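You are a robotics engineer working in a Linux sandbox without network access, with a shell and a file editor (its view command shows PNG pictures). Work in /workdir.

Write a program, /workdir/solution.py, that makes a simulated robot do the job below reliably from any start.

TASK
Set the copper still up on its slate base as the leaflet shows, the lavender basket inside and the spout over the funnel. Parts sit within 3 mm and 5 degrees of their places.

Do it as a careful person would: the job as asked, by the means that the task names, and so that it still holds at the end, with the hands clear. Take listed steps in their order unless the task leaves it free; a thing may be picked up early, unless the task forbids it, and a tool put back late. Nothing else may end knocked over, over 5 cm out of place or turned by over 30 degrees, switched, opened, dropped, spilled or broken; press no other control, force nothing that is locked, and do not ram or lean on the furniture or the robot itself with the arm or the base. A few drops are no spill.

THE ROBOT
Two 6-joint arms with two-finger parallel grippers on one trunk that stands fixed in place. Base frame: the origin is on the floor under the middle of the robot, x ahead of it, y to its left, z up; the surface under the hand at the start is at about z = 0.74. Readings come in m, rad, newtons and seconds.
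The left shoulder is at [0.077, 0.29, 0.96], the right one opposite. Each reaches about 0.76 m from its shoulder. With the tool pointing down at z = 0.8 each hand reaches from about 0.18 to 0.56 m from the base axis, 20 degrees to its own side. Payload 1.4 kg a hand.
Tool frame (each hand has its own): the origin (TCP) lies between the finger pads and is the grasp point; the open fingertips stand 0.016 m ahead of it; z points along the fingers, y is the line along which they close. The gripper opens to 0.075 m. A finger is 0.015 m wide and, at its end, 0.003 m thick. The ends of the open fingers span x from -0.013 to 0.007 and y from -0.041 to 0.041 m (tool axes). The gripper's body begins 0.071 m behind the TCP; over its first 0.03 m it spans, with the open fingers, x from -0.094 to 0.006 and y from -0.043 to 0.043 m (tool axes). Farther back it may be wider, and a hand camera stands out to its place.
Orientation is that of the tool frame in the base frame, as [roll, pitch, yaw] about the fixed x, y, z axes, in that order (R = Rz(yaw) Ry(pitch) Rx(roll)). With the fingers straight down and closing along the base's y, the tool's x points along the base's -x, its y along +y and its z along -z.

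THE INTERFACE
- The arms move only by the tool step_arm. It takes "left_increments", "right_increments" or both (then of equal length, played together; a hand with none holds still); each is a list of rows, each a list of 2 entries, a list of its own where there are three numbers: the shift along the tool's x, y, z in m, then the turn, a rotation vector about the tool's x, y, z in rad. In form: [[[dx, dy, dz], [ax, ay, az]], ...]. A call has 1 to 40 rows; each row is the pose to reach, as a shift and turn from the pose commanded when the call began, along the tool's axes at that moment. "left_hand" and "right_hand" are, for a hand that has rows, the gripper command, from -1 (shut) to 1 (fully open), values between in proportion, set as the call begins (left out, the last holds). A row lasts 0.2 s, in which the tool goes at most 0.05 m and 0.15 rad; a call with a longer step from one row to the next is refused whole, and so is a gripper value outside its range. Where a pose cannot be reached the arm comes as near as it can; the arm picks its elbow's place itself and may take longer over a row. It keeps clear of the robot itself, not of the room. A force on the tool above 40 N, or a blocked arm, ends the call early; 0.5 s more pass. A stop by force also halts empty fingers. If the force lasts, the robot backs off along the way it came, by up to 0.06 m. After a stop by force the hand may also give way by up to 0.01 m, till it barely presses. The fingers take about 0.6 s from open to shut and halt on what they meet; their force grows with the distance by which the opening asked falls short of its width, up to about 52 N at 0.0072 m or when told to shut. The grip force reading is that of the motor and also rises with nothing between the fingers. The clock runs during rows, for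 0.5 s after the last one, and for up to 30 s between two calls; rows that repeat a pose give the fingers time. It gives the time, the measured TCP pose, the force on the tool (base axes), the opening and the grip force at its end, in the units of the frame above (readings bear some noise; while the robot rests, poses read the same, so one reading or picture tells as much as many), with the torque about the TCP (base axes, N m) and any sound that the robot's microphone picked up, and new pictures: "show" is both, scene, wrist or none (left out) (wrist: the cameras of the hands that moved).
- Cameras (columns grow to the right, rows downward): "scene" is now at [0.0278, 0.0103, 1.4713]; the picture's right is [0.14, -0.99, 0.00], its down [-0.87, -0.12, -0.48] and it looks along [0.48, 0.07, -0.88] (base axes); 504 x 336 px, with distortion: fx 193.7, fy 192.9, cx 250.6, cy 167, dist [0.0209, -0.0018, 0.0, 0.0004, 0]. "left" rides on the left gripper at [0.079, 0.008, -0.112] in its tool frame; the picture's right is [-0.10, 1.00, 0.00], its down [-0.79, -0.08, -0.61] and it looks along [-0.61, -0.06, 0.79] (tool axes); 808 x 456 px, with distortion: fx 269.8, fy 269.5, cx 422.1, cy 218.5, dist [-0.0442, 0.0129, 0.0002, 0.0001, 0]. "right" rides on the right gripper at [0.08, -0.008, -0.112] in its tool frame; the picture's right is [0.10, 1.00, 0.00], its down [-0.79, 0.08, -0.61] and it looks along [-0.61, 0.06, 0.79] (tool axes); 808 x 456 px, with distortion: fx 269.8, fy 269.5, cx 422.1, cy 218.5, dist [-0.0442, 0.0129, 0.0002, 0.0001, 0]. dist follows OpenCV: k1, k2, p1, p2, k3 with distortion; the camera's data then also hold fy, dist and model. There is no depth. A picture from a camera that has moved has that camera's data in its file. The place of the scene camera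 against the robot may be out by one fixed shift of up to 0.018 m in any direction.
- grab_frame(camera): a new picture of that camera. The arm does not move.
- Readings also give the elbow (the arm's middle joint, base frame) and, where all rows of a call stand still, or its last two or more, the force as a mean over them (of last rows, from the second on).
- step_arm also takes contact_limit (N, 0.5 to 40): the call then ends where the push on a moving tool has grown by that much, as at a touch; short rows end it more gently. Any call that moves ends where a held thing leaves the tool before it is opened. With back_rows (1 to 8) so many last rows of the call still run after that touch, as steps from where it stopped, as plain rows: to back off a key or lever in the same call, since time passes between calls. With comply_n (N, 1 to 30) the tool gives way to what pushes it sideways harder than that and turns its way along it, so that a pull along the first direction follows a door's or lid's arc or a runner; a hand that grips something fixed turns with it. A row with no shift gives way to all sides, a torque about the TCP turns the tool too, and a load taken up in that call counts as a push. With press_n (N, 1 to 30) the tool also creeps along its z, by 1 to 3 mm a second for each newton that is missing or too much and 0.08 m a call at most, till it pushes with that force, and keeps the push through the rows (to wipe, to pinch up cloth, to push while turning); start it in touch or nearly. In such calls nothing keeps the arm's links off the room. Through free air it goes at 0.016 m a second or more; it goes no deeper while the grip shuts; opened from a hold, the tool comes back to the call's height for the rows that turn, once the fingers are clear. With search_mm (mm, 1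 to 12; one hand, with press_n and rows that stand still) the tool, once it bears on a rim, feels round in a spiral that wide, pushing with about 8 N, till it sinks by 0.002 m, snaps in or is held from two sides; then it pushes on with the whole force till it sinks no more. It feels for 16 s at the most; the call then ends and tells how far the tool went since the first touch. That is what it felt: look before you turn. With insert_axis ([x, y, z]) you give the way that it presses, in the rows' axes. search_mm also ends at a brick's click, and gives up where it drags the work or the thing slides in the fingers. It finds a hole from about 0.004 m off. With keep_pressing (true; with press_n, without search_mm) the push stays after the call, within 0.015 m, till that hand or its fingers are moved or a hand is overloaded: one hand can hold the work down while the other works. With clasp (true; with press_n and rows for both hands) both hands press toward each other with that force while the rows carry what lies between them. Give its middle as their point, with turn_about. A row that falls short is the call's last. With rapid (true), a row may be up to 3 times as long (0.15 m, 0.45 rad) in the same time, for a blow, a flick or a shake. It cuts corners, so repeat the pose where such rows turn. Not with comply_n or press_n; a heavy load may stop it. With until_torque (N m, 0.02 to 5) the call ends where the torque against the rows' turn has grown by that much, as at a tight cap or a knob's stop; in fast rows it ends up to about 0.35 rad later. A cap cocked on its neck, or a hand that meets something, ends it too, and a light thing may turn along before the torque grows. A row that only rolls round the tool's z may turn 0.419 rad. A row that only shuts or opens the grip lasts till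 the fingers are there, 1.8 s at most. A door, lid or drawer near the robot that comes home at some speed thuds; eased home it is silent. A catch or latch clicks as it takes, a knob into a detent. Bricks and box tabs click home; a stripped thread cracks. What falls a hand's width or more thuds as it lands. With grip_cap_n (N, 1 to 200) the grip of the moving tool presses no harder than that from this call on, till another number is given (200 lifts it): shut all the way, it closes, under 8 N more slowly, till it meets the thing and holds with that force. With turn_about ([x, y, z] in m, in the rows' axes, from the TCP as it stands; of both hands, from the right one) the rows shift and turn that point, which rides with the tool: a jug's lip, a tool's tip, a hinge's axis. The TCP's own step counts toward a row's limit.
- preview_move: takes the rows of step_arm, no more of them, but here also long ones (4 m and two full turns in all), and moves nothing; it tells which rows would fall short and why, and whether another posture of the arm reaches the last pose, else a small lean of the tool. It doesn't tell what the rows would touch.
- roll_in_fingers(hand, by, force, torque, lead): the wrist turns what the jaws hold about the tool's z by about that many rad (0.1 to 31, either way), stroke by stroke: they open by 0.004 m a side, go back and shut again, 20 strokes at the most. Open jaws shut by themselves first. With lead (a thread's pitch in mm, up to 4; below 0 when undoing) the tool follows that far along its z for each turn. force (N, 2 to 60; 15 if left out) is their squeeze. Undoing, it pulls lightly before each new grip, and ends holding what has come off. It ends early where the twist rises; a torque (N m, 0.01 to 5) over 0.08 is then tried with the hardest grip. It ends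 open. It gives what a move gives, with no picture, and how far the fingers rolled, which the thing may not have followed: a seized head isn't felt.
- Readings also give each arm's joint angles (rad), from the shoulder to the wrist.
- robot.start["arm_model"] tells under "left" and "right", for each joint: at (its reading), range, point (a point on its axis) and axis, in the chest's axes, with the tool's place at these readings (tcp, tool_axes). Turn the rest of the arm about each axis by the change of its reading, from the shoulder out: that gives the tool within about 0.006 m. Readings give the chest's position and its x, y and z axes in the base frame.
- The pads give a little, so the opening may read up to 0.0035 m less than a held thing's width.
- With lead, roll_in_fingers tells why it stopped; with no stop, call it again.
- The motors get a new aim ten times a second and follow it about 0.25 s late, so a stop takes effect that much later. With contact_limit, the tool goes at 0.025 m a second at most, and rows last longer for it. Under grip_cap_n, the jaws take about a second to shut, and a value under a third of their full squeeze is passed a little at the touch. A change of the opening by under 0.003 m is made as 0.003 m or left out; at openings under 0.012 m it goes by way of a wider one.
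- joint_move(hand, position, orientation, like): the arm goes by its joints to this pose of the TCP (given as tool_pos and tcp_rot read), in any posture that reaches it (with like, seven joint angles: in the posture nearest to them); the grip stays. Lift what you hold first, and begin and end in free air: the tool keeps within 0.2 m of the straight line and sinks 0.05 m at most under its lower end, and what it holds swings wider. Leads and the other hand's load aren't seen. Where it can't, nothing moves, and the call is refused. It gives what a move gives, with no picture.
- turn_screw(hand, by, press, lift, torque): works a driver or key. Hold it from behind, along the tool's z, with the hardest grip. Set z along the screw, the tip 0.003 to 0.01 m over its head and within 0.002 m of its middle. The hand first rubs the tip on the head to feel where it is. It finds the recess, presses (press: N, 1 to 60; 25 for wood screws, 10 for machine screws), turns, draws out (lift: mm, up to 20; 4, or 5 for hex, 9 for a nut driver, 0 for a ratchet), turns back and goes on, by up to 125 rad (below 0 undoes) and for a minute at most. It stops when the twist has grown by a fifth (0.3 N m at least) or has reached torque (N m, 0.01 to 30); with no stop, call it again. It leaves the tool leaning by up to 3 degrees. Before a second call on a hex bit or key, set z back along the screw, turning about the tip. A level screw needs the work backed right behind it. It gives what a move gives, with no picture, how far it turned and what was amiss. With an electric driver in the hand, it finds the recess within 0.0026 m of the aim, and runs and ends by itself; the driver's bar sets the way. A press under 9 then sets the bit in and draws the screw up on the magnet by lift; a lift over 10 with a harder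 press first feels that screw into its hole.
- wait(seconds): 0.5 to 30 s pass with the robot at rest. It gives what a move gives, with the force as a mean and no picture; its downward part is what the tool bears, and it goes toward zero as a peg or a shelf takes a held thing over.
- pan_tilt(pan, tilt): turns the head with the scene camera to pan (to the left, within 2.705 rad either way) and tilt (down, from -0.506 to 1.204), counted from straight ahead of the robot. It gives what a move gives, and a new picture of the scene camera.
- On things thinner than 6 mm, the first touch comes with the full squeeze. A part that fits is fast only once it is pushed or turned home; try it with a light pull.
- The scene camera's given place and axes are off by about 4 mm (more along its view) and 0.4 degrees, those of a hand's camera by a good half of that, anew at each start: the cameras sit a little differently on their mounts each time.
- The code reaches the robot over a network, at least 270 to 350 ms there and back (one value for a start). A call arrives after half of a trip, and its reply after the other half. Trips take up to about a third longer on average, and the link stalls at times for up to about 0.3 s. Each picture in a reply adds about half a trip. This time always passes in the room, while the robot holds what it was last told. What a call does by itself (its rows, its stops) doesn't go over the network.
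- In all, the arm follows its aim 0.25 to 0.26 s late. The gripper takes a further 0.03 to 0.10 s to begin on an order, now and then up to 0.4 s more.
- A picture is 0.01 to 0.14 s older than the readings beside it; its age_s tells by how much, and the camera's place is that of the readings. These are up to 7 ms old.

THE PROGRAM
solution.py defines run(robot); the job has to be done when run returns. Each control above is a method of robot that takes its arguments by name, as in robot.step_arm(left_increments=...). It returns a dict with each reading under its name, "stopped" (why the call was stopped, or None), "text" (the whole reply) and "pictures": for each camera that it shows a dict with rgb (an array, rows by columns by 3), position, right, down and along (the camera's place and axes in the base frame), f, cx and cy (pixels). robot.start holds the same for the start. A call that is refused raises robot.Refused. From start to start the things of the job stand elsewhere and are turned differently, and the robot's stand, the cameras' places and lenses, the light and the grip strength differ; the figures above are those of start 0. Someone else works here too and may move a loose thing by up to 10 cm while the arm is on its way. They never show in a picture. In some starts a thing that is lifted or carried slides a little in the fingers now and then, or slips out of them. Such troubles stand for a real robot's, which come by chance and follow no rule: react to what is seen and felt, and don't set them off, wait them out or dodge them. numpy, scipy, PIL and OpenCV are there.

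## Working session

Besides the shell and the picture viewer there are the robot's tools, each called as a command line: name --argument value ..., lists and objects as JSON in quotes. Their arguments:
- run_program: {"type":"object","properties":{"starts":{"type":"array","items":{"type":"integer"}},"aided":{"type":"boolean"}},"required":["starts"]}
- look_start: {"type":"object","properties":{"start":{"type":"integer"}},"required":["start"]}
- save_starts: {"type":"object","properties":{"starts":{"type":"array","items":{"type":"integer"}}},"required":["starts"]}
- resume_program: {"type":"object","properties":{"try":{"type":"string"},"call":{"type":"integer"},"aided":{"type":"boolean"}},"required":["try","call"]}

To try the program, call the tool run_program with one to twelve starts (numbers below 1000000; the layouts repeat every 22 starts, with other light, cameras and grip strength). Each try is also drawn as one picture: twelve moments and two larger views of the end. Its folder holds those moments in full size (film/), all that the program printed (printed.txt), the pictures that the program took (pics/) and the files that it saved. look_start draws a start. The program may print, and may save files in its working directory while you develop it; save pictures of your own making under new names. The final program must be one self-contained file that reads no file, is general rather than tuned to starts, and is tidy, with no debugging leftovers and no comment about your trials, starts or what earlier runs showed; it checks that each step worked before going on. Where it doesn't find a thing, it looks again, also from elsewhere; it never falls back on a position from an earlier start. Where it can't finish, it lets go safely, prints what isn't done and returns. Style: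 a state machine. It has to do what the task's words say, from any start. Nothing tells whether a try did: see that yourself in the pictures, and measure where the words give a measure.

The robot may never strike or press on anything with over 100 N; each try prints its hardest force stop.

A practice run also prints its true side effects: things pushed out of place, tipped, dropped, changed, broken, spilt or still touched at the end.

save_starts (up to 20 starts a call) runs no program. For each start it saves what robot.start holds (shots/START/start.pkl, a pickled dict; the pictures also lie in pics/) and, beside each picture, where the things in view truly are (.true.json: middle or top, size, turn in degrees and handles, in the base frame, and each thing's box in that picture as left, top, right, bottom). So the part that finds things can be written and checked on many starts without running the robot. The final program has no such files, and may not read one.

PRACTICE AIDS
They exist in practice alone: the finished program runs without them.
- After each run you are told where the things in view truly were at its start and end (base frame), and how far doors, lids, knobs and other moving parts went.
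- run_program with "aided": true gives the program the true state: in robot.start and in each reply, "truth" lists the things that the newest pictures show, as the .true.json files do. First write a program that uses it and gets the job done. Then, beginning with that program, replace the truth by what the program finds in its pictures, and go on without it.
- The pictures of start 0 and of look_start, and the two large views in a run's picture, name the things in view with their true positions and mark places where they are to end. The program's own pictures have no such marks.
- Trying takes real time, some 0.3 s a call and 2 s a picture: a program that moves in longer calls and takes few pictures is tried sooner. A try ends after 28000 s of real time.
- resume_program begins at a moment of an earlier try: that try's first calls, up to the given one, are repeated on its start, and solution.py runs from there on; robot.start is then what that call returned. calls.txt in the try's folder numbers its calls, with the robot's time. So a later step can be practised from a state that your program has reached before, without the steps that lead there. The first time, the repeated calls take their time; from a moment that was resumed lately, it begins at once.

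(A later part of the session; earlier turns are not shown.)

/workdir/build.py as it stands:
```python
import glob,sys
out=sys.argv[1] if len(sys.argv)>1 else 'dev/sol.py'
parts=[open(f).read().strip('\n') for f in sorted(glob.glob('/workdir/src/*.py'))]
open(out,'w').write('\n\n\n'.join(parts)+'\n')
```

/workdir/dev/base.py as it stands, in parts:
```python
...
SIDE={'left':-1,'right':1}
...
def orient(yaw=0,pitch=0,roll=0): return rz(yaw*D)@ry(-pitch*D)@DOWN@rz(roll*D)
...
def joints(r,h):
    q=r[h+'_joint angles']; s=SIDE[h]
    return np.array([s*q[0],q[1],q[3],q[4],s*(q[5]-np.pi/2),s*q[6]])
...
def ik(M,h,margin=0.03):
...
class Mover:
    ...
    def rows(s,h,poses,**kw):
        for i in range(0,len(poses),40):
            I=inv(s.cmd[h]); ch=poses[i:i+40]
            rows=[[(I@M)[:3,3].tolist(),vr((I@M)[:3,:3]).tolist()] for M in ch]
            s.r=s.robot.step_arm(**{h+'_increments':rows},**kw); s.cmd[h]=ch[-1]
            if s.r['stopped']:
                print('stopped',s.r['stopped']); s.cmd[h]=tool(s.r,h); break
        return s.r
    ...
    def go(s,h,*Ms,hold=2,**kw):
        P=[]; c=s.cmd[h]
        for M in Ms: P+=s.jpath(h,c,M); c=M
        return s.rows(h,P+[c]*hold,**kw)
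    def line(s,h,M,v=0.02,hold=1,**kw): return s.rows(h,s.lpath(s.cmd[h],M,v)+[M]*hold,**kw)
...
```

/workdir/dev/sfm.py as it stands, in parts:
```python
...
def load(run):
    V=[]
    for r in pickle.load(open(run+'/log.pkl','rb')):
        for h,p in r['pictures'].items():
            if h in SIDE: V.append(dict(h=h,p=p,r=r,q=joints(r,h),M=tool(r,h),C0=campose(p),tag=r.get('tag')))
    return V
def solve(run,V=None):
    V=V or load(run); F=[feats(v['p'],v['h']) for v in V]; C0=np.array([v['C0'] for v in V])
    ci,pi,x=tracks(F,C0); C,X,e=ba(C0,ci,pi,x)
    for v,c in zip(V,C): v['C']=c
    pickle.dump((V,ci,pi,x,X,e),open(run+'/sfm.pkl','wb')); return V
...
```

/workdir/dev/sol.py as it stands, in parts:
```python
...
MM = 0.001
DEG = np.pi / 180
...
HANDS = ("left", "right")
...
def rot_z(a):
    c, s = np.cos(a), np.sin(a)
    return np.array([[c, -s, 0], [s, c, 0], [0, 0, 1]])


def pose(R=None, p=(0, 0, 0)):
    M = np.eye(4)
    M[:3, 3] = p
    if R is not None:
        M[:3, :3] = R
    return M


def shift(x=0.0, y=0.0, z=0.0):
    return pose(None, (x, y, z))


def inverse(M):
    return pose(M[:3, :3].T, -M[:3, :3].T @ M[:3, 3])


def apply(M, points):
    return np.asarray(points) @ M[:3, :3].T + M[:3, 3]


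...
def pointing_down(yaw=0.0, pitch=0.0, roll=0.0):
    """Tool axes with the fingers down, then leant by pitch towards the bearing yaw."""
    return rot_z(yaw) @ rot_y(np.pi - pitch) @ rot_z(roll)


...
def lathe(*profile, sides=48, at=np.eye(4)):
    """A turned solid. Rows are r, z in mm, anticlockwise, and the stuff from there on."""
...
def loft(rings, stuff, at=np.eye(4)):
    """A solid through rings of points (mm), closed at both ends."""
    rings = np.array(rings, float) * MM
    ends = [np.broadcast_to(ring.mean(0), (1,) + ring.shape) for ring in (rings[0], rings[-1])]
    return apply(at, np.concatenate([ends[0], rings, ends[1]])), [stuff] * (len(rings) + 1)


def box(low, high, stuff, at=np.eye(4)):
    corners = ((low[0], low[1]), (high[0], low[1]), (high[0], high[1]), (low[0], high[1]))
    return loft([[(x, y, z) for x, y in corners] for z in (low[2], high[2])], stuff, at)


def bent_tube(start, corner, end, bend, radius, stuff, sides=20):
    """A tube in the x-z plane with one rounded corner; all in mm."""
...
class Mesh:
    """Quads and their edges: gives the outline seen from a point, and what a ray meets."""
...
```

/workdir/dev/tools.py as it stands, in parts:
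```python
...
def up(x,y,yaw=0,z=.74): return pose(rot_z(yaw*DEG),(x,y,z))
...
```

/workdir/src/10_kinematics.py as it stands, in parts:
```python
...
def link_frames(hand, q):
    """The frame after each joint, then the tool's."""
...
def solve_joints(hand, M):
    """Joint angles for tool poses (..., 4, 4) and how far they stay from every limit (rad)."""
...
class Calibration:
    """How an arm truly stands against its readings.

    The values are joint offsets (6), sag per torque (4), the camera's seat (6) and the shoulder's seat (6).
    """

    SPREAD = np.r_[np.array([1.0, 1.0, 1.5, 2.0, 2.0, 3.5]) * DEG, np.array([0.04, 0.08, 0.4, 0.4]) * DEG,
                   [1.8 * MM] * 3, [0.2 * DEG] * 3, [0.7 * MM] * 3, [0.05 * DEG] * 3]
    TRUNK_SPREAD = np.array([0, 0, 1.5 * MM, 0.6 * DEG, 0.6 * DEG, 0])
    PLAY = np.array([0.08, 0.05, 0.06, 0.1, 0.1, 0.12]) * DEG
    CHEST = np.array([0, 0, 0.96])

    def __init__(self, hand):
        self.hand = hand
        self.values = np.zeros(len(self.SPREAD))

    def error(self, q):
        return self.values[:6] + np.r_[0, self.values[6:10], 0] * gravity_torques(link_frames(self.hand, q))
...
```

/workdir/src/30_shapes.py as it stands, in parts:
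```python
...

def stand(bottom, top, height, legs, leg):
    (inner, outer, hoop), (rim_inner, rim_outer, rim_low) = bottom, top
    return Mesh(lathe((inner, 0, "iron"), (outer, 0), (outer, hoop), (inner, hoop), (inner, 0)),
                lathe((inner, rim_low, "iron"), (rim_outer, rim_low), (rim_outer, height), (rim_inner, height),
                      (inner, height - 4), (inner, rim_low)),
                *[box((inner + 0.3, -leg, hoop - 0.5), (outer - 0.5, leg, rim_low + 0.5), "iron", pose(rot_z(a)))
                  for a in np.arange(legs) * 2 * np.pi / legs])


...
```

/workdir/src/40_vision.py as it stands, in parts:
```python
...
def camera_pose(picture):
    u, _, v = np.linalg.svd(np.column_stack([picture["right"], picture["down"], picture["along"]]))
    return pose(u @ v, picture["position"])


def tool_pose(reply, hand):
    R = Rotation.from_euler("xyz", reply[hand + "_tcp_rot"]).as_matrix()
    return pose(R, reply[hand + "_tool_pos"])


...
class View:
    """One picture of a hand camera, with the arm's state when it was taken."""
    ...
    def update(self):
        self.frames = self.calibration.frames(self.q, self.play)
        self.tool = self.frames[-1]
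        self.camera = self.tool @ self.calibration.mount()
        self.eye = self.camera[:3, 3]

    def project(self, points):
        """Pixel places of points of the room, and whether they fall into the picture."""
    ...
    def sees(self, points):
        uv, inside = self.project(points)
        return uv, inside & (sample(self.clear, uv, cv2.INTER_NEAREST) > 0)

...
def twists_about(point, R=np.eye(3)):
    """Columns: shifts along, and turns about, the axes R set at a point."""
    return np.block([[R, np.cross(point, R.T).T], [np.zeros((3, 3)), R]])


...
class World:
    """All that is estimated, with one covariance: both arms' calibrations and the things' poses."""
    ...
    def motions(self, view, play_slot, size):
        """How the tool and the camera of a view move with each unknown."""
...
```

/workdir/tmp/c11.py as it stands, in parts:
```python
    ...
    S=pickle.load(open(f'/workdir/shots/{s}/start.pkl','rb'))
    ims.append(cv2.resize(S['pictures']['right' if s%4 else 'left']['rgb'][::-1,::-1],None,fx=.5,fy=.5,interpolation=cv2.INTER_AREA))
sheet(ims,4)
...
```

View /workdir/tmp/a.png

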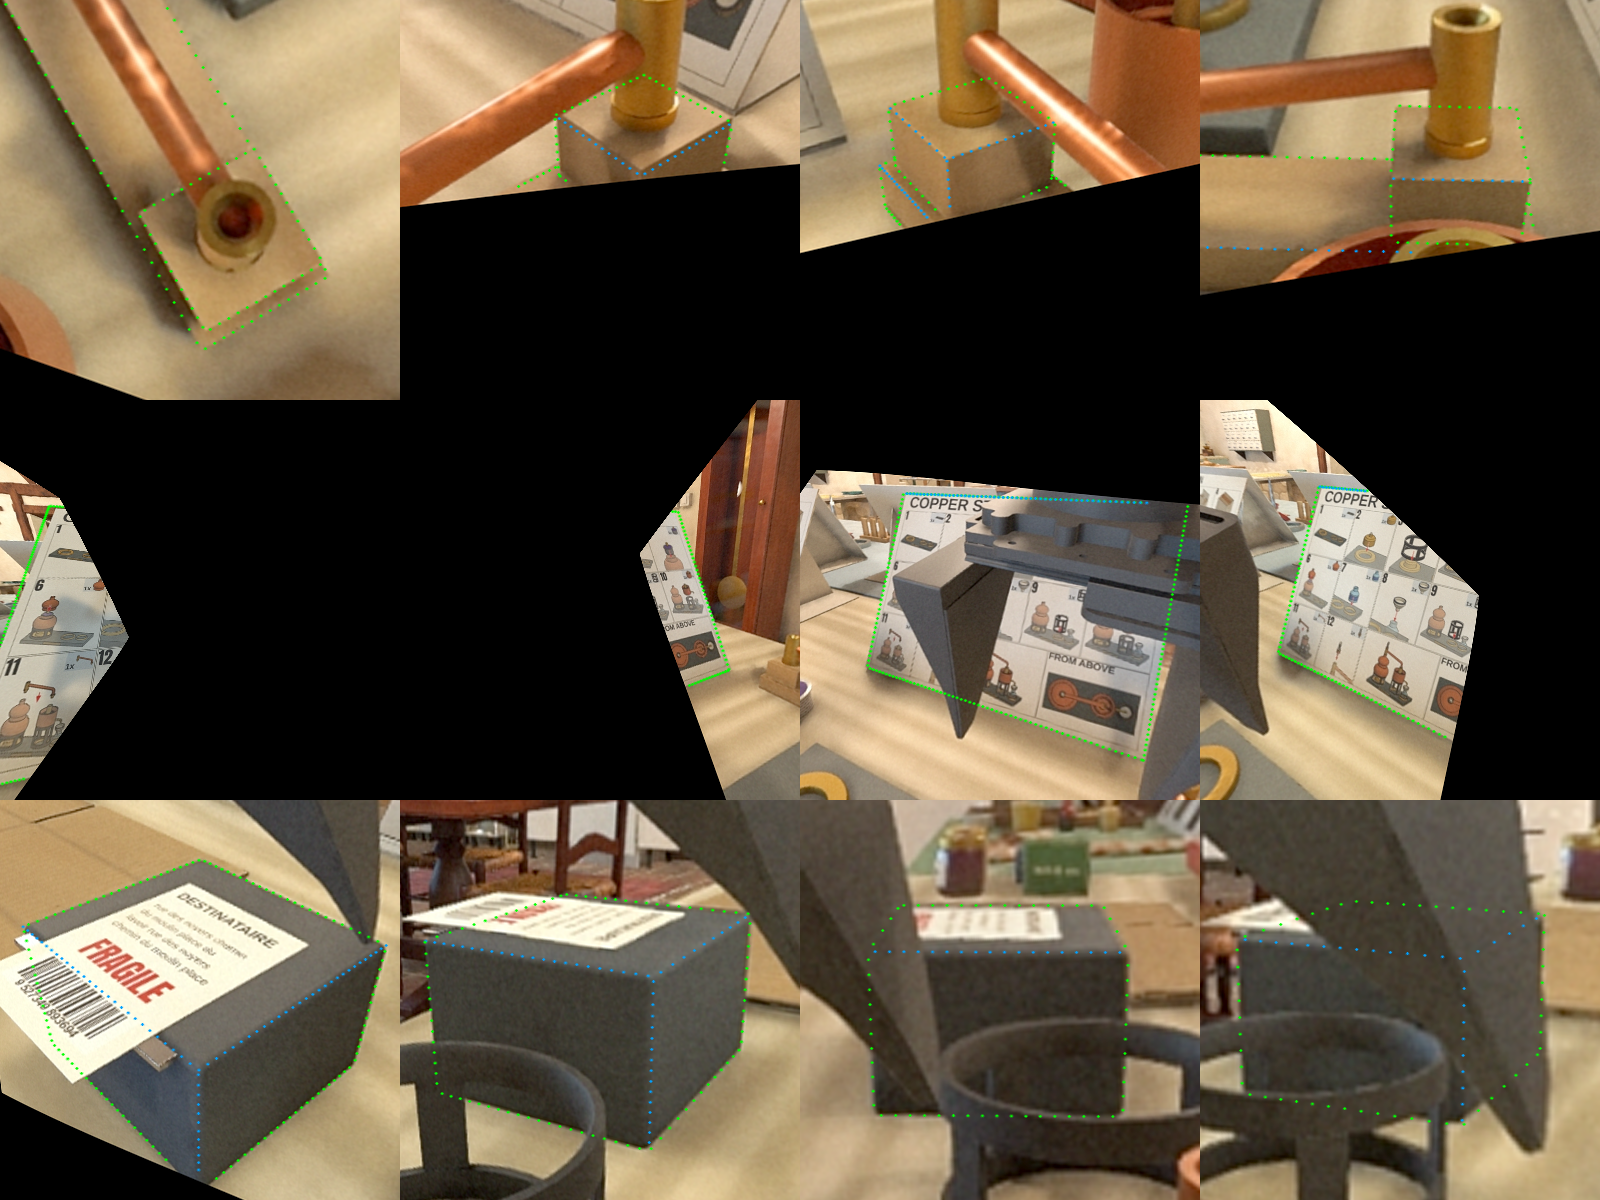

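```bash
cd /workdir && python - <<'E'
p='/workdir/src/30_shapes.py'
s=open(p).read()
a=s.index("def stand(")
s=s[:a]+'''def stand(radius, height):
    inner = radius - 4.1
    legs = [box((inner + 0.8, -8, 12), (radius - 0.7, 8, height - 12.5), "iron", pose(rot_z(k * 90 * DEG)))
            for k in range(4)]
    return Mesh(lathe((inner, 0, "iron"), (radius, 0), (radius, 12.5), (inner, 12.5), (inner, 0)),
                lathe((inner, height - 13, "iron"), (radius, height - 13), (radius, height), (inner + 1.1, height),
                      (inner, height - 1.5), (inner, height - 13)), *legs)


def ring(x, inner, outer):
    return lathe((inner, 16, "brass"), (outer, 16), (outer - 1.3, 25), (inner + 1, 25), (inner, 16), at=shift(x * MM))


def drilled(x):
    return lathe((0, 19, "hole"), (7, 19), (7, 20.1), (0, 20.1), sides=16, at=shift(x * MM))


WIDE_RING, MIDDLE_RING, SMALL_RING = -92.6, 47.5, 119.8
PEG = ((0, -13, "brass"), (3, -13), (5, -9), (5, 0), (10.3, 0), (10.3, 5))
MESHES = {
    "base": Mesh(box((-157.3, -64.8, 0), (157.3, 64.8, 16), "slate"),
                 ring(WIDE_RING, 27.1, 44.3), ring(MIDDLE_RING, 25.9, 34.3), ring(SMALL_RING, 24, 28.5)),
    "burner": Mesh(lathe((0, 0, "brass"), (24, 0), (24.9, 1.3), (24.9, 21.5), (20.5, 27.4), (7, 30.1), (7, 38),
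                         (3.1, 38, "white"), (3.1, 44), (0, 44))),
    "wide stand": stand(50.2, 60),
    "boiler": Mesh(lathe((0, 0, "copper"), (44, 0), (44, 7.5), (50.9, 7.5), (53.7, 15.6), (55, 29.4), (52.3, 43),
                         (44.5, 54.5), (34.6, 60), (34.6, 62), (28.8, 62), (28.8, 77), (25.6, 77, "inside"),
                         (25.6, 20), (0, 20))),
    "basket": Mesh(lathe((0, 0, "steel"), (22.5, 0), (23.7, 2), (23.7, 33.7), (28, 33.7), (28, 35.8),
                         (23.4, 35.8, "lavender"), (3.9, 40, "brass"), (3.9, 44.7), (6.9, 44.7), (6.9, 56.5),
                         (5, 59), (0, 59))),
    "dome": Mesh(lathe((0, 40, "inside"), (31, 30), (31, 0, "copper"), (34, 0), (34, 16.7), (39.5, 23), (41.9, 32.6),
                       (39.2, 42.6), (27.9, 53), (11.5, 63.3), (11.5, 83), (8.6, 83, "inside"), (6.7, 77), (6.7, 60),
                       (0, 60))),
    "flask": Mesh(lathe((0, 0, "glass"), (22, 0), (22, 8.6, "navy"), (22, 25.4, "glass"), (22, 30.7), (11.5, 43.2),
                        (11.5, 55), (7.9, 55, "inside"), (7.9, 35), (0, 35))),
    "funnel": Mesh(lathe((3.7, 0, "white"), (5, 0), (6, 13), (20.1, 25.2), (20.1, 30.8, "navy"), (20.3, 34),
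                         (18.3, 34, "white"), (18.3, 25.2), (3.7, 14.9, "inside"), (3.7, 0))),
    "tall stand": stand(40.2, 90),
    "pot": Mesh(lathe((0, 0, "copper"), (34, 0), (34, 7.5), (41, 7.5), (41, 65.8), (37.8, 65.8, "inside"),
                      (37.8, 15), (0, 15)),
                lathe((0, 50, "brass"), (11.5, 50), (11.5, 90), (8.6, 90, "inside"), (6.7, 84), (6.7, 70), (0, 70)),
                bent_tube((40, 23.5), (72.3, 18.5), (72.3, 6), 5, 3, "brass", 12)),
    "pipe": Mesh(lathe(*PEG, (9.4, 5), (9.4, 40), (6.3, 40, "inside"), (4.7, 36), (4.7, 20), (0, 20), sides=32),
                 bent_tube((7, 25), (140, 5.9), (140, -23), 13, 6, "copper"),
                 lathe(*PEG, (0, 5), sides=32, at=shift(140 * MM, 0, -25 * MM))),
    "thermometer": Mesh(lathe((0, 0, "steel"), (1.5, 0), (3.4, 4), (3.4, 14, "cork"), (9.2, 14), (9.2, 26),
                              (5.9, 26, "white"), (5.9, 59), (3.8, 62), (0, 62), sides=24)),
    "block": Mesh(box((-162.5, -24, 0), (162.5, 24, 20), "oak"), box((-157.5, -20, 20), (-117.5, 20, 45), "oak"),
                  drilled(2.5), drilled(62.5), drilled(132.5)),
    "leaflet": Mesh(loft([[(x, -94, 0), (x, -91, 0), (x, 50, 265), (x, 47, 265)] for x in (-210, 210)], "paper")),
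    "feeder": Mesh(box((-59.6, -51, 0), (59.6, 58, 74), "iron")),
}
'''
open(p,'w').write(s)
p='/workdir/src/10_kinematics.py'
s=open(p).read()
s=s.replace("np.array([0.04, 0.08, 0.4, 0.4]) * DEG,","np.array([0.03, 0.06, 0.2, 0.4]) * DEG,").replace("[0.7 * MM] * 3","[1.2 * MM] * 3")
s=s.replace("""        self.values = np.zeros(len(self.SPREAD))
""","""        self.values = np.zeros(len(self.SPREAD))
        self.values[6:10] = self.USUAL_SAG
""").replace("    CHEST =","    USUAL_SAG = np.array([0.045, 0.02, 0.5, 1.1]) * DEG\n    CHEST =")
open(p,'w').write(s)
E
python build.py
cat > dev/survey_opt.py <<'E'
from tools import *
rng=np.random.default_rng(0)
pic=pickle.load(open('/workdir/shots/0/start.pkl','rb'))['pictures']
HULL=np.array([(0,.045,.016),(0,-.045,.016),(.105,.03,-.10),(.105,-.03,-.10),(.10,.03,-.14),(.1,-.03,-.14),(-.094,.075,-.06),(-.094,-.075,-.06),(0.01,.075,-.06),(0.01,-.075,-.06),(-.09,0,-.2),(0,0,-.2)])
gx,gy=np.meshgrid(np.arange(.16,.8,.03),np.arange(-.52,.63,.03)); cells=np.c_[gx.ravel(),gy.ravel(),np.full(gx.size,.765)]
cw=np.where(cells[:,0]>.66,np.where(cells[:,1]<-.1,.7,.3),1)*np.where(cells[:,1]>.5,.5,1)*np.where(cells[:,1]<-.42,.5,1)*np.where(np.abs(cells[:,1])<.35,1.3,1)
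def toolpose(x,y,z,yaw,pitch,roll): return pose(pointing_down(yaw*DEG,pitch*DEG,roll*DEG),(x,y,z))
def safe(h,M):
    q,m=solve_joints(h,M)
    if m<.12: return False
    P=apply(M,HULL); F=link_frames(h,q)
    return P[:,2].min()>.9 and (P[:,0]-(P[:,2]-.74)*.5).max()<.50 and P[:,0].min()>.14 and P[:,1].min()>-.40 and P[:,1].max()<.56 and F[3][1,3]>-.36 and F[2][0,3]>-.02 and (P[:,1]*(1 if h=='left' else -1)).min()>-.06
w=World()
bases=[up(.4,.03,-90),up(.36,.1,170),up(.48,-.05,-90)]
cands={}
for h in HANDS:
    v=View(w.arms[h],pic[h],.075); L=[]; s=1 if h=='left' else -1
    while len(L)<1500:
        a=(round(rng.uniform(.2,.56),2),round(s*rng.uniform(-.02,.48),2),round(rng.uniform(.93,1.08),2),5*round(rng.uniform(-90,90)/5),5*round(rng.uniform(-25,45)/5),5*round(rng.uniform(-110,110)/5))
        M=toolpose(*a)
        if not safe(h,M): continue
        v.q=solve_joints(h,M)[0]; v.update()
        ray=cells-v.eye; d=np.linalg.norm(ray,axis=1); qual=v.sees(cells)[1]*np.minimum((.35/d)**2,1.2)*(-ray[:,2]/d)**1.5
        H=[]; seen=[]
        for B in bases:
            P=apply(B,[(x,y,.016) for x in(-.157,-.09,0,.05,.12,.157) for y in(-.065,0,.065)]); uv,ok=v.sees(P); seen.append(ok.mean()); P=P[ok]
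            tool,cam=w.motions(v,slice(len(w.covariance),len(w.covariance)+6),len(w.covariance)+6)
            idx=np.r_[np.arange(44)[w.arm_slot[h]],len(w.covariance)+np.arange(6)]
            Jp=np.stack([(v.project(P+e*1e-4)[0]-uv[ok])/1e-4 for e in np.eye(3)],-1).reshape(-1,3); PP=np.repeat(P,2,0); W=np.c_[Jp,np.cross(PP,Jp)]
            J=np.c_[W@twists_about(B[:3,3])[:,[0,1,5]],-W@cam[:,idx]]; A=J.T@J/.4**2; A[-6:,-6:]+=np.diag(Calibration.PLAY**-2)
            H.append(A[:-6,:-6]-A[:-6,-6:]@np.linalg.solve(A[-6:,-6:],A[-6:,:-6]))
        L.append((a,qual,np.array(H),min(seen),v.q.copy()))
    cands[h]=L
def tests(h):
    T=[]; v=View(w.arms[h],pic[h],.075); s=1 if h=='left' else -1
    while len(T)<40:
        M=toolpose(rng.uniform(.2,.6),s*rng.uniform(-.1,.45),rng.uniform(.76,.95),rng.uniform(-60,60),rng.uniform(0,50),rng.uniform(-90,90)); q,m=solve_joints(h,M)
        if m<.05: continue
        v.q=q; v.update(); tool,cam=w.motions(v,slice(len(w.covariance),len(w.covariance)+6),len(w.covariance)+6)
        T.append((np.linalg.inv(twists_about(M[:3,3]))@cam[:,w.arm_slot[h]])*np.array([1,1,1,.15,.15,.15])[:,None])
    T=np.concatenate(T); return T.T@T/40
TT={h:tests(h) for h in HANDS}
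def err(h,H):
    C=np.zeros((25,25)); C[:3,:3]=np.eye(3)*100; sp=Calibration.SPREAD**2; sp[16:]+=Calibration.TRUNK_SPREAD**2; sp[10:13]=.0007**2; C[3:,3:]=np.diag(1/sp)
    return np.sqrt((np.linalg.inv(H+C)[:,3:,3:]*TT[h]).sum((1,2)).mean())*1000
N=7; sel={h:list(rng.integers(0,1500,N)) for h in HANDS}
def score(sel):
    Q=sum(cands[h][i][1] for h in HANDS for i in sel[h])
    return (cw*np.log(.1+Q)).sum()/cw.sum()-.12*sum(err(h,sum(cands[h][i][2] for i in sel[h])) for h in HANDS)
for it in range(3):
    for h in HANDS:
        for k in range(N):
            def f(i):
                if k==0 and cands[h][i][3]<.94: return -99
                sel[h][k]=i; return score(sel)
            sel[h][k]=max(range(1500),key=f)
    print(score(sel),[err(h,sum(cands[h][i][2] for i in sel[h])) for h in HANDS])
import itertools
for h in HANDS:
    o=min(itertools.permutations(sel[h][1:]),key=lambda o:sum(np.abs(cands[h][a][4]-cands[h][b][4]).max() for a,b in zip((sel[h][0],)+o,o)))
    for i in (sel[h][0],)+o: print(h,cands[h][i][0],round(cands[h][i][3],2),cands[h][i][4])
Q=sum(cands[h][i][1] for h in HANDS for i in sel[h]).reshape(gx.shape); print((Q.T[::-2,::-2]*10).astype(int))
E
time ./py dev/survey_opt.py
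```

```text
-0.833710215078096 [np.float64(7.710514081187281), np.float64(7.728752445039323)]
-0.8247599906586902 [np.float64(7.709288065569256), np.float64(7.6812532264403535)]
-0.8224626016954786 [np.float64(7.709288065569256), np.float64(7.648518730658165)]
left (0.25, 0.45, 1.0, 10, 0, 5) 1.0 [0.58 0.03 1.71 1.4  0.   0.49]
left (0.27, 0.29, 0.93, -10, -10, -5) 0.56 [-0.07  0.12  1.95  1.25 -0.02  0.02]
left (0.26, 0.04, 0.96, 35, -10, 30) 0.44 [-0.73  0.35  1.53  1.3   0.17 -0.82]
left (0.26, 0.04, 0.96, 35, -10, 30) 0.44 [-0.73  0.35  1.53  1.3   0.17 -0.82]
left (0.48, 0.16, 0.97, -40, 10, -40) 0.33 [-0.27  0.76  0.81  1.42  0.07 -0.27]
left (0.45, 0.33, 0.97, 70, 10, 95) 0.72 [-0.04  0.58  1.12  1.38 -0.17  0.4 ]
left (0.47, 0.31, 0.96, -75, -5, 40) 0.22 [-0.11  0.5   1.28  1.38 -0.08  1.9 ]
right (0.35, -0.11, 0.99, 40, 15, 5) 0.94 [ 0.57  0.21  1.54  1.13 -0.03 -0.04]
right (0.52, -0.31, 0.94, 15, 10, -10) 0.39 [ 0.    0.8   0.84  1.33 -0.04 -0.43]
right (0.44, -0.28, 0.95, 85, -15, -25) 0.0 [ 0.27  0.46  1.43  1.34  0.24 -1.64]
right (0.3, -0.26, 0.94, -80, -20, -60) 0.67 [-0.1   0.13  1.92  1.19 -0.34  0.23]
right (0.33, -0.18, 0.93, -40, -25, -25) 0.56 [ 0.18  0.49  1.55  1.39 -0.33  0.39]
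right (0.35, -0.0, 0.96, -85, -25, -40) 0.56 [ 0.55  0.39  1.57  0.98 -0.39  1.38]
right (0.47, -0.17, 0.94, -70, -25, 30) 0.0 [ 0.06  0.67  1.21  1.39 -0.42  1.77]
[[ 4  4  5  2  2  5  3  9  9  6  5  5  3  8  9  9  5  8  7  5]
 [ 5  6  6  4  5  6 12 14 12  9  7  9 14 17 17 18  7 11  9  6]
 [ 6  7  8  9  7 11 16 20 18 13  7 15 18 24 24 24 10 14  8  6]
 [ 5  9 12 14 17 25 26 25 21 17 16 22 25 25 32 23 25 14 10  8]
 [ 5 10 15 18 21 33 30 24 27 19 22 32 33 36 31 29 30 14 15  4]
 [ 1 13 13 22 38 39 35 28 31 33 35 47 43 36 47 50 28 19  6  7]
 [ 2  3 11 30 34 50 49 47 38 52 49 55 60 58 67 46 24 22  7  8]
 [ 7  4 11 27 34 45 50 50 30 53 52 63 51 67 48 38 27 21 22  9]
 [ 9 11 20 28 32 35 41 44 56 58 57 65 66 55 45 34 36 30 23 10]
 [10 13 21 24 33 35 33 37 48 56 62 65 53 49 44 39 35 29 20 11]
 [ 7 11 20 24 25 34 36 35 37 37 49 45 41 34 29 37 29 24 18  3]]
real	0m17.482s
user	0m17.374s
sys	0m0.096s
```

```bash
cd /workdir && sed -i 's/C\[:3,:3\]=np.eye(3)\*100/C[:3,:3]=np.eye(3)*1e10/; s/-\.12\*sum(err/-.25*sum(err/; s/rng.uniform(-25,45)/rng.uniform(-25,55)/' dev/survey_opt.py && time ./py dev/survey_opt.py
```

```text
0.17735588274119585 [np.float64(1.3884340291081612), np.float64(1.5585034803399294)]
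0.22038393317015137 [np.float64(1.373909313982919), np.float64(1.5924898885876098)]
0.2234276317577093 [np.float64(1.4112907762913116), np.float64(1.593913734901252)]
left (0.25, 0.45, 1.0, 10, 0, 5) 1.0 [0.58 0.03 1.71 1.4  0.   0.49]
left (0.33, 0.28, 0.94, 15, -15, -5) 0.78 [ 0.02  0.39  1.59  1.41  0.06 -0.32]
left (0.26, 0.04, 0.96, 35, -10, 30) 0.44 [-0.73  0.35  1.53  1.3   0.17 -0.82]
left (0.26, 0.04, 0.96, 35, -10, 30) 0.44 [-0.73  0.35  1.53  1.3   0.17 -0.82]
left (0.48, 0.22, 0.96, 50, 15, 65) 0.44 [-0.28  0.73  0.92  1.39 -0.24 -0.01]
left (0.5, 0.07, 0.98, -25, 50, 100) 0.5 [-0.62  0.22  1.95  0.11 -0.14  1.63]
left (0.47, 0.31, 0.96, -75, -5, 40) 0.22 [-0.11  0.5   1.28  1.38 -0.08  1.9 ]
right (0.29, -0.24, 0.95, 80, 20, 80) 0.94 [ 0.01 -0.04  2.01  1.1  -0.34  0.03]
right (0.33, -0.18, 0.93, -40, -25, -25) 0.56 [ 0.18  0.49  1.55  1.39 -0.33  0.39]
right (0.26, -0.08, 0.97, 45, -5, 40) 0.39 [0.74 0.31 1.53 1.4  0.   0.66]
right (0.47, -0.06, 0.94, 15, 10, 15) 0.33 [0.5  0.9  0.66 1.4  0.04 0.5 ]
right (0.53, -0.31, 0.94, -10, 10, -30) 0.33 [ 0.02  0.88  0.71  1.38  0.03 -0.33]
right (0.44, -0.28, 0.95, 85, -15, -25) 0.0 [ 0.27  0.46  1.43  1.34  0.24 -1.64]
right (0.46, -0.12, 0.95, 45, 55, -95) 0.44 [ 0.4   0.01  2.37 -0.17 -0.32 -1.89]
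[[ 2  3  4  3  2  2  4  8  7  7  9  9  8  5  6  5  3  4  6  5]
 [ 3  4  4  5  5  3 12 11 10 10 13 11 11 12 12 14  2  8  7  6]
 [ 3  4  5  7  9  4 17 16 14 18 21 20 15 11 19 19 12 11 10  8]
 [ 3  4  8 10 13 21 21 21 30 27 31 33 34 27 27 25 26 15 14 10]
 [ 2  7  9 12 16 28 25 25 39 37 35 34 44 47 33 30 31 17 20  6]
 [ 2  5  6 14 31 38 34 34 42 52 49 42 50 44 50 36 34 28 10  7]
 [ 2  0  8 21 31 32 42 45 51 64 64 48 58 67 64 27 24 27 12  9]
 [ 7  4 13 21 23 36 38 40 49 62 38 43 47 46 52 29 35 29 22 11]
 [ 9 11 19 28 34 37 33 42 53 54 51 45 53 56 45 34 37 30 23  7]
 [ 9 12 19 22 33 37 36 40 47 53 49 47 52 51 40 42 36 30 23  7]
 [ 9 15 18 21 22 34 26 27 33 37 35 40 42 34 29 28 17 13 10  3]]
real	0m16.436s
user	0m16.343s
sys	0m0.092s
```

```bash
cd /workdir && cat > solution.py <<'E'
import sys,os; sys.path.insert(0,'/workdir/dev')
from base import *
SURVEY={'left':[(0.25,0.45,1.0,10,0,5),(0.33,0.28,0.94,15,-15,-5),(0.26,0.04,0.96,35,-10,30),(0.33,0.08,0.99,-30,0,0),(0.5,0.07,0.98,-25,50,100),(0.48,0.22,0.96,50,15,65),(0.47,0.31,0.96,-75,-5,40),(0.47,0.45,0.96,20,12,0)],
'right':[(0.28,-0.32,1.0,0,0,0),(0.29,-0.24,0.95,80,20,80),(0.33,-0.18,0.93,-40,-25,-25),(0.26,-0.08,0.97,45,-5,40),(0.47,-0.06,0.94,15,10,15),(0.46,-0.12,0.95,45,55,-95),(0.44,-0.28,0.95,85,-15,-25),(0.53,-0.31,0.94,-10,10,-30)]}
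def run(robot):
    m=Mover(robot); out=[]
    park={'left':T(orient(30),(0.22,0.42,1.02)),'right':T(orient(0),(0.2,-0.32,1.02))}
    for h in SIDE: m.go(h,park[h])
    for h in SIDE:
        for a in SURVEY[h]:
            M=T(orient(*a[3:]),a[:3])
            r=m.go(h,M,hold=2,show='wrist'); out.append(dict(h=h,r=r,cmd=m.cmd[h]))
        m.go(h,park[h])
    pickle.dump(out,open('survey.pkl','wb'))
    log=[]; h='left'; M0=T(orient(-20,10),(0.4,0.15,0.9)); m.go(h,T(orient(-20,10),(0.4,0.15,0.98))); m.line(h,M0)
    def step(d,hold=1):
        M=T(None,np.array(d)/1000)@m.cmd[h]; r=m.rows(h,[M]*hold); log.append((ik(M,h),joints(r,h),M,tool(r,h),r[h+'_force']))
    step((0,0,0)); step((0,0,0))
    for d in [(0,0,3)]*4+[(0,0,-3)]*4+[(1,0,0)]*5+[(-1,0,0)]*5+[(0,1,0)]*5+[(0,-1,0)]*5: step(d)
    pickle.dump(log,open('steps.pkl','wb'))
E
./py - <<'E'
from solution import *
for h in SURVEY:
    for a in SURVEY[h]: print(h,ik(T(orient(*a[3:]),a[:3]),h))
E
```

```text
left [ 0.5819  0.031   1.7148  1.3958 -0.      0.4946]
left [ 0.0165  0.3949  1.5865  1.4145  0.0629 -0.3245]
left [-0.732   0.3489  1.5295  1.303   0.17   -0.8159]
left [-0.6658  0.4811  1.1856  1.4749 -0.     -0.1422]
left [-0.6154  0.2182  1.9521  0.1066 -0.1369  1.6295]
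left [-0.2798  0.7257  0.9199  1.3876 -0.2388 -0.005 ]
left [-0.1103  0.505   1.2837  1.3848 -0.0813  1.8956]
left [0.3507 0.6497 1.0261 1.2564 0.0003 0.0016]
right [-0.0756 -0.0263  1.7723  1.3957 -0.     -0.0756]
right [ 0.0134 -0.0372  2.0119  1.0991 -0.3427  0.0251]
right [ 0.1792  0.4932  1.5488  1.3893 -0.331   0.3923]
right [0.7444 0.3063 1.5255 1.3969 0.0036 0.6573]
right [0.4998 0.9044 0.6627 1.4048 0.041  0.4964]
right [ 0.3952  0.0115  2.374  -0.1666 -0.3168 -1.8897]
right [ 0.2722  0.4648  1.4335  1.3372  0.2447 -1.6361]
right [ 0.0211  0.8817  0.7076  1.381   0.0338 -0.3309]
```

run_program --starts '[4,13]'

```text
start 4: the program ran to its end; ended at 103 s after 52 calls; force stops 0; side effects: none; picture: runs/007_start4/film.png
truly, at the start (base frame, m): slate still base middle [0.473, 0.057, 0.753], turned -9.0 degrees; spirit burner middle [0.484, 0.262, 0.762], turned -45.0 degrees; wide iron stand middle [0.415, 0.452, 0.77], turned 165.0 degrees; copper boiler middle [0.58, 0.428, 0.778], turned -156.0 degrees; lavender basket middle [0.334, 0.223, 0.769], turned 168.0 degrees; onion dome middle [0.309, 0.324, 0.781], turned -97.0 degrees; small glass flask middle [0.517, -0.259, 0.768], turned -114.0 degrees; enamel funnel middle [0.337, -0.065, 0.753], turned -175.0 degrees; tall iron stand middle [0.322, -0.216, 0.785], turned 163.0 degrees; cooling pot middle [0.639, -0.227, 0.785], turned -46.0 degrees; swan neck pipe middle [0.471, -0.188, 0.75], turned -169.0 degrees; thermometer middle [0.36, -0.301, 0.749], turned 14.0 degrees; address label middle [0.36, 0.61, 0.815], turned -90.0 degrees; drilled oak block middle [0.466, -0.107, 0.762], turned -178.0 degrees; label feeder middle [0.386, 0.61, 0.777], turned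 -90.0 degrees; brown carton right bottom flap middle [0.338, 0.8, 0.744], turned to -0.0 degrees (shut 90.0, open 0.0)
truly, at the end (base frame, m): slate still base middle [0.473, 0.057, 0.753], turned -9.0 degrees; spirit burner middle [0.484, 0.262, 0.762], turned -45.0 degrees; wide iron stand middle [0.415, 0.452, 0.77], turned 165.0 degrees; copper boiler middle [0.58, 0.428, 0.778], turned -156.0 degrees; lavender basket middle [0.334, 0.223, 0.769], turned 168.0 degrees; onion dome middle [0.309, 0.324, 0.781], turned -97.0 degrees; small glass flask middle [0.517, -0.259, 0.768], turned -114.0 degrees; enamel funnel middle [0.337, -0.065, 0.753], turned -175.0 degrees; tall iron stand middle [0.322, -0.216, 0.785], turned 163.0 degrees; cooling pot middle [0.639, -0.227, 0.785], turned -46.0 degrees; swan neck pipe middle [0.471, -0.188, 0.75], turned -169.0 degrees; thermometer middle [0.36, -0.301, 0.749], turned 14.0 degrees; drilled oak block middle [0.466, -0.107, 0.762], turned -178.0 degrees; leaflet middle [0.777, 0.134, 0.873], turned -90.0 degrees
truly, parts that move: brown carton right bottom flap turns from 90 (shut) to 0 (open) degrees: -0 at the start, -0 to -0 on the way, -0 at the end; brown carton right top flap turns from 90 (shut) to 0 (open) degrees: -0 at the start, -0 to -0 on the way, -0 at the end; brown carton back top flap turns from 90 (shut) to 0 (open) degrees: 0 at the start, 0 to 0 on the way, 0 at the end

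start 13: the program ran to its end; ended at 105 s after 52 calls; force stops 0; side effects: none; picture: runs/007_start13/film.png
truly, at the start (base frame, m): slate still base middle [0.455, 0.048, 0.753], turned -90.0 degrees; spirit burner middle [0.583, 0.463, 0.762], turned -101.0 degrees; wide iron stand middle [0.382, 0.414, 0.77], turned -18.0 degrees; copper boiler middle [0.569, 0.329, 0.778], turned -61.0 degrees; lavender basket middle [0.314, 0.244, 0.769], turned 22.0 degrees; onion dome middle [0.589, 0.076, 0.781], turned -80.0 degrees; small glass flask middle [0.423, -0.313, 0.768], turned -102.0 degrees; enamel funnel middle [0.315, -0.128, 0.753], turned -30.0 degrees; tall iron stand middle [0.309, -0.272, 0.785], turned 75.0 degrees; cooling pot middle [0.604, -0.332, 0.785], turned -3.0 degrees; swan neck pipe middle [0.57, -0.158, 0.759], turned 80.0 degrees; thermometer middle [0.582, -0.045, 0.749], turned -40.0 degrees; address label middle [0.36, 0.56, 0.815], turned -90.0 degrees; drilled oak block middle [0.467, -0.172, 0.762], turned -180.0 degrees; label feeder middle [0.386, 0.56, 0.777], turned -90.0 degrees; brown carton right bottom flap middle [0.338, 0.75, 0.744], turned to -0.0 degrees (shut 90.0, open 0.0)
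truly, at the end (base frame, m): slate still base middle [0.455, 0.048, 0.753], turned -90.0 degrees; spirit burner middle [0.583, 0.463, 0.762], turned -101.0 degrees; wide iron stand middle [0.382, 0.414, 0.77], turned -18.0 degrees; copper boiler middle [0.569, 0.329, 0.778], turned -61.0 degrees; lavender basket middle [0.314, 0.244, 0.769], turned 22.0 degrees; onion dome middle [0.589, 0.076, 0.781], turned -80.0 degrees; small glass flask middle [0.423, -0.313, 0.768], turned -102.0 degrees; enamel funnel middle [0.315, -0.128, 0.753], turned -30.0 degrees; tall iron stand middle [0.309, -0.272, 0.785], turned 75.0 degrees; cooling pot middle [0.604, -0.332, 0.785], turned -3.0 degrees; swan neck pipe middle [0.57, -0.158, 0.759], turned 80.0 degrees; thermometer middle [0.582, -0.045, 0.749], turned -40.0 degrees; drilled oak block middle [0.467, -0.172, 0.762], turned -180.0 degrees; leaflet middle [0.774, 0.05, 0.873], turned -91.0 degrees; address label middle [0.36, 0.56, 0.815], turned -90.0 degrees; label feeder middle [0.386, 0.56, 0.777], turned -90.0 degrees
truly, parts that move: brown carton right bottom flap turns from 90 (shut) to 0 (open) degrees: -0 at the start, -0 to -0 on the way, -0 at the end; brown carton right top flap turns from 90 (shut) to 0 (open) degrees: -0 at the start, -0 to -0 on the way, -0 at the end; brown carton right wall turns from 90 (shut) to 0 (open) degrees: 2 at the start, 2 to 2 on the way, 2 at the end
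```

```bash
cd /workdir; cat > tmp/s1.py <<'E'
from tools import *
import base as B
for run in ('007_start4','007_start13'):
    L=pickle.load(open(f'/workdir/runs/{run}/steps.pkl','rb'))
    for qc,qm,Mc,Mm,f in L: print((qc-L[0][0])*1000,(qm-qc)*1000,(Mm[:3,3]-Mc[:3,3])*1000,f)
    S=pickle.load(open(f'/workdir/runs/{run}/survey.pkl','rb'))
    for h in HANDS:
        A=np.array([(inverse(tool_pose(s['r'],h))@camera_pose(s['r']['pictures'][h]))[:3,3]*1000 for s in S if s['h']==h]); print(A.mean(0),A.std(0))
        print(np.array([(B.joints(s['r'],h)-B.ik(s['cmd'],h))*1000 for s in S if s['h']==h]).round(0).T)
    break
print(S[3]['r']['text'])
E
./py tmp/s1.py; head -5 runs/007_start4/calls.txt; ls runs/007_start4 runs/007_start4/pics | head -30
```

```text
[0. 0. 0. 0. 0. 0.] [-0.9932 -4.2383 -3.0346  0.8637  0.8922 -2.0278] [ 0.4 -0.7  2. ] [0.3, -0.1, 0.4]
[0. 0. 0. 0. 0. 0.] [-0.9932 -4.2383 -1.0346  0.8637  0.8922 -2.0278] [ 0.4 -0.7  2. ] [-0.1, 0.1, 1.3]
[ 0.     -2.5483 -8.534  11.0823  0.      0.    ] [-1.9932 -1.69    2.4994 -1.2186  0.8922 -2.0278] [-0.2 -0.7  0.1] [-2.0, 1.3, -1.3]
[  0.      -4.9753 -17.2209  22.1962   0.       0.    ] [-0.9932  0.737   2.1863 -5.3325  0.8922 -2.0278] [ 0.2 -0.5 -0.9] [-1.3, 0.7, -0.9]
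[  0.      -7.2801 -26.0623  33.3424   0.       0.    ] [-0.9932  3.0418  2.0277 -2.4787  0.8922 -2.0278] [-0.3 -0.6 -1.4] [-0.6, 0.2, -0.8]
[  0.      -9.4619 -35.0598  44.5217   0.       0.    ] [-0.9932  2.2236  6.0252 -3.658   0.8922 -2.0278] [-1.3  0.1 -2.5] [0.2, 0.4, -0.7]
[  0.      -7.2801 -26.0623  33.3424   0.       0.    ] [-1.9932  0.0418 -2.9723  4.5213  0.8922 -2.0278] [-0.8 -0.8  0.4] [6.5, -2.4, 0.5]
[  0.      -4.9753 -17.2209  22.1962   0.       0.    ] [-0.9932 -0.263  -2.8137  4.6675  0.8922 -2.0278] [-0.3 -0.5  1.1] [-1.2, 0.3, 0.9]
[ 0.     -2.5483 -8.534  11.0823  0.      0.    ] [ 1.0068 -2.69   -4.5006  3.7814  0.8922 -2.0278] [0.5 0.1 2.3] [5.3, -3.2, 0.5]
[0. 0. 0. 0. 0. 0.] [-1.9932 -2.2383 -8.0346  4.8637  0.8922 -2.0278] [ 0.7 -1.7  3. ] [4.5, -1.8, 2.0]
[ 1.0372  3.4435 -4.9542  1.4995  0.1798  1.0216] [-2.0304 -5.6818 -1.0804  3.3642  0.7125 -3.0494] [-0.2 -1.   2.6] [0.1, -0.2, 0.7]
[ 2.0696  6.8932 -9.9286  3.0131  0.3587  2.0384] [-1.0627 -7.1315  1.894   1.8506  0.5335 -2.0662] [-1.2 -0.2  1.5] [-5.3, 2.6, -0.4]
[  3.097   10.3492 -14.9232   4.5409   0.5368   3.0503] [-0.0902 -5.5876  1.8886  0.3228  0.3554 -3.0782] [-0.4 -0.2  1.6] [-3.5, 1.9, -0.4]
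[  4.1197  13.8117 -19.9383   6.083    0.714    4.0575] [-3.1128 -4.05   -0.0963 -0.2193  0.1782 -4.0854] [-0.3 -1.1  1.5] [-1.6, -0.1, 0.8]
[  5.1375  17.2808 -24.974    7.6394   0.8905   5.06  ] [-2.1306 -5.5191  2.9395 -1.7757  0.0017 -3.0878] [-0.8 -0.6  1.3] [-5.3, 1.1, -0.1]
[  4.1197  13.8117 -19.9383   6.083    0.714    4.0575] [-1.1128 -4.05   -0.0963 -0.2193  0.1782 -4.0854] [ 0.  -0.9  1.5] [-0.4, 0.0, 0.4]
[  3.097   10.3492 -14.9232   4.5409   0.5368   3.0503] [-2.0902 -0.5876 -4.1114  1.3228  0.3554 -3.0782] [ 0.3 -0.8  1. ] [0.1, -1.2, -0.3]
[ 2.0696  6.8932 -9.9286  3.0131  0.3587  2.0384] [-1.0627  2.8685 -7.106   2.8506  0.5335 -2.0662] [ 0.6 -0.6  0.5] [1.8, -1.8, 0.9]
[ 1.0372  3.4435 -4.9542  1.4995  0.1798  1.0216] [-2.0304  3.3182 -3.0804  3.3642  0.7125 -1.0494] [-0.4 -0.6 -0.8] [1.6, -1.5, 1.9]
[0. 0. 0. 0. 0. 0.] [-0.9932  4.7617 -5.0346  2.8637  0.8922 -0.0278] [-0.1 -0.3 -0.7] [2.3, -0.9, -0.3]
[ 2.3751 -1.5111  2.1721 -0.6865  0.4116  2.3393] [-1.3682  4.2728 -3.2067  3.5502  0.4806 -2.3671] [-0.6 -0.5 -1.2] [2.0, -1.6, -0.5]
[ 4.755  -3.0129  4.3288 -1.3659  0.8242  4.6833] [-1.7482  2.7746 -2.3634  2.2296  0.068  -2.7112] [-0.8 -0.8 -0.5] [3.1, -1.1, 0.7]
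[ 7.1399 -4.5054  6.4699 -2.0382  1.2376  7.0322] [-1.1331  4.2671 -4.5045  4.9019 -0.3454 -3.0601] [-0.2 -0.4 -0.5] [1.3, -1.4, -1.3]
[ 9.5297 -5.9886  8.5956 -2.7034  1.652   9.3859] [-3.5229  5.7503 -2.6302  2.5671 -0.7598 -5.4138] [-0.6 -1.2 -1.2] [3.1, -1.2, 1.0]
[11.9244 -7.4626 10.7059 -3.3615  2.0673 11.7444] [-1.9175  7.2242 -4.7405  3.2252 -1.175  -4.7722] [-0.1 -0.6 -1.1] [1.5, -1.1, 0.5]
[ 9.5297 -5.9886  8.5956 -2.7034  1.652   9.3859] [ 0.4771  5.7503 -2.6302  2.5671 -0.7598 -2.4138] [-0.3  0.1 -1.2] [1.4, -0.4, 0.7]
[ 7.1399 -4.5054  6.4699 -2.0382  1.2376  7.0322] [-1.1331  4.2671 -0.5045  1.9019 -0.3454 -0.0601] [-0.6  0.3 -1.1] [1.0, -0.4, -0.6]
[ 4.755  -3.0129  4.3288 -1.3659  0.8242  4.6833] [1.2518 2.7746 1.6366 1.2296 0.068  2.2888] [-0.6  1.  -0.9] [-1.1, 0.0, -0.7]
[ 2.3751 -1.5111  2.1721 -0.6865  0.4116  2.3393] [2.6318 1.2728 3.7933 0.5502 0.4806 1.6329] [-0.7  1.  -0.9] [0.7, 0.9, -0.8]
[0. 0. 0. 0. 0. 0.] [ 3.0068 -0.2383  1.9654  0.8637  0.8922  1.9722] [-0.3  1.   0. ] [-1.0, 0.5, -0.3]
[  80.0407    7.6376 -112.0157] [0.5868 0.2175 0.2186]
[[  4.  -1.  -1.  -1.  -1.   1.  -3.   0.]
 [ -1.   1.   7.  -6.   2.   4.   8.  -1.]
 [ -1.  -2.  -7.   6.   1. -12.  -1.  -3.]
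 [  9.  -5.   6.  -4.   3.   5.  -1.   8.]
 [  4.  -0.  -0.   4.   6.   5.  -1.  -1.]
 [ -5.   6.  -1.  -3.  -4.   5.  -4.   5.]]
[  79.894    -7.9806 -112.4058] [0.1611 0.3551 0.146 ]
[[ -4.  -4.  -1.   3.  -1.   5.   6.  -0.]
 [ -5.   4.  -6.   6. -10.  -2.  -2.  -2.]
 [  5.  -5.   6.  -1.  23.  -2.  -6. -10.]
 [ -1.   1.  -7.   1. -16.  12.   9.   3.]
 [  2.   2.  -3.  -5.   1.   8.  -3.  -1.]
 [ -4.  -6.  -1.   1.   1.   7.   4.  -4.]]
time_s: 15.3
left_tool_pos: [0.3291, 0.0798, 0.9903]
left_tcp_rot: [-3.138, 0.002, 2.62]
left_force: [-1.0, 1.5, -0.6]
left_mean force: [-3.68, 2.47, -1.93]
left_ft_torque: [-0.02, 0.05, 0.05]
left_finger_gap: 0.075
left_grip_force: 0.1
left_joint angles: [0.667, 0.475, 0.0, 1.192, 1.471, 1.567, 0.145]
left_elbow: [0.171, 0.2129, 1.195]
right_tool_pos: [0.1989, -0.3217, 1.0191]
right_tcp_rot: [-3.138, 0.002, 3.14]
right_force: [1.1, 0.0, -0.1]
right_mean force: [0.82, -0.07, 0.39]
right_ft_torque: [-0.05, 0.01, 0.04]
right_finger_gap: 0.075
right_grip_force: 0.0
right_joint angles: [-0.115, -0.323, 0.0, 1.937, 1.525, 1.574, -0.115]
right_elbow: [-0.0031, -0.293, 1.2101]
left joints allow a turn about the tool's z of: [2.269, -1.92]
chest position: [0.0, -0.0002, 0.96]
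chest axes: [[1.0, 0.0, 0.0], [0.0, 1.0, 0.0], [0.0, 0.0, 1.0]]
head pan, tilt: [0.003, 0.986]
1 2.1 s step_arm
2 5.1 s step_arm
3 7.2 s step_arm
4 9.8 s step_arm
5 12.7 s step_arm
runs/007_start4:
calls.txt
film
film.png
pics
printed.txt
solution.py
steps.pkl
survey.pkl

runs/007_start4/pics:
000_left.json
000_left.png
000_right.json
000_right.png
000_scene.json
000_scene.png
004_left.json
004_left.png
005_left.json
005_left.png
006_left.json
006_left.png
008_left.json
008_left.png
009_left.json
009_left.png
011_left.json
011_left.png
012_left.json
```

```bash
cd /workdir && python - <<'E'
s=open('solution.py').read()
s=s[:s.index("    log=[]; h=")]
open('solution.py','w').write(s)
E
```

```text
(no output)
```

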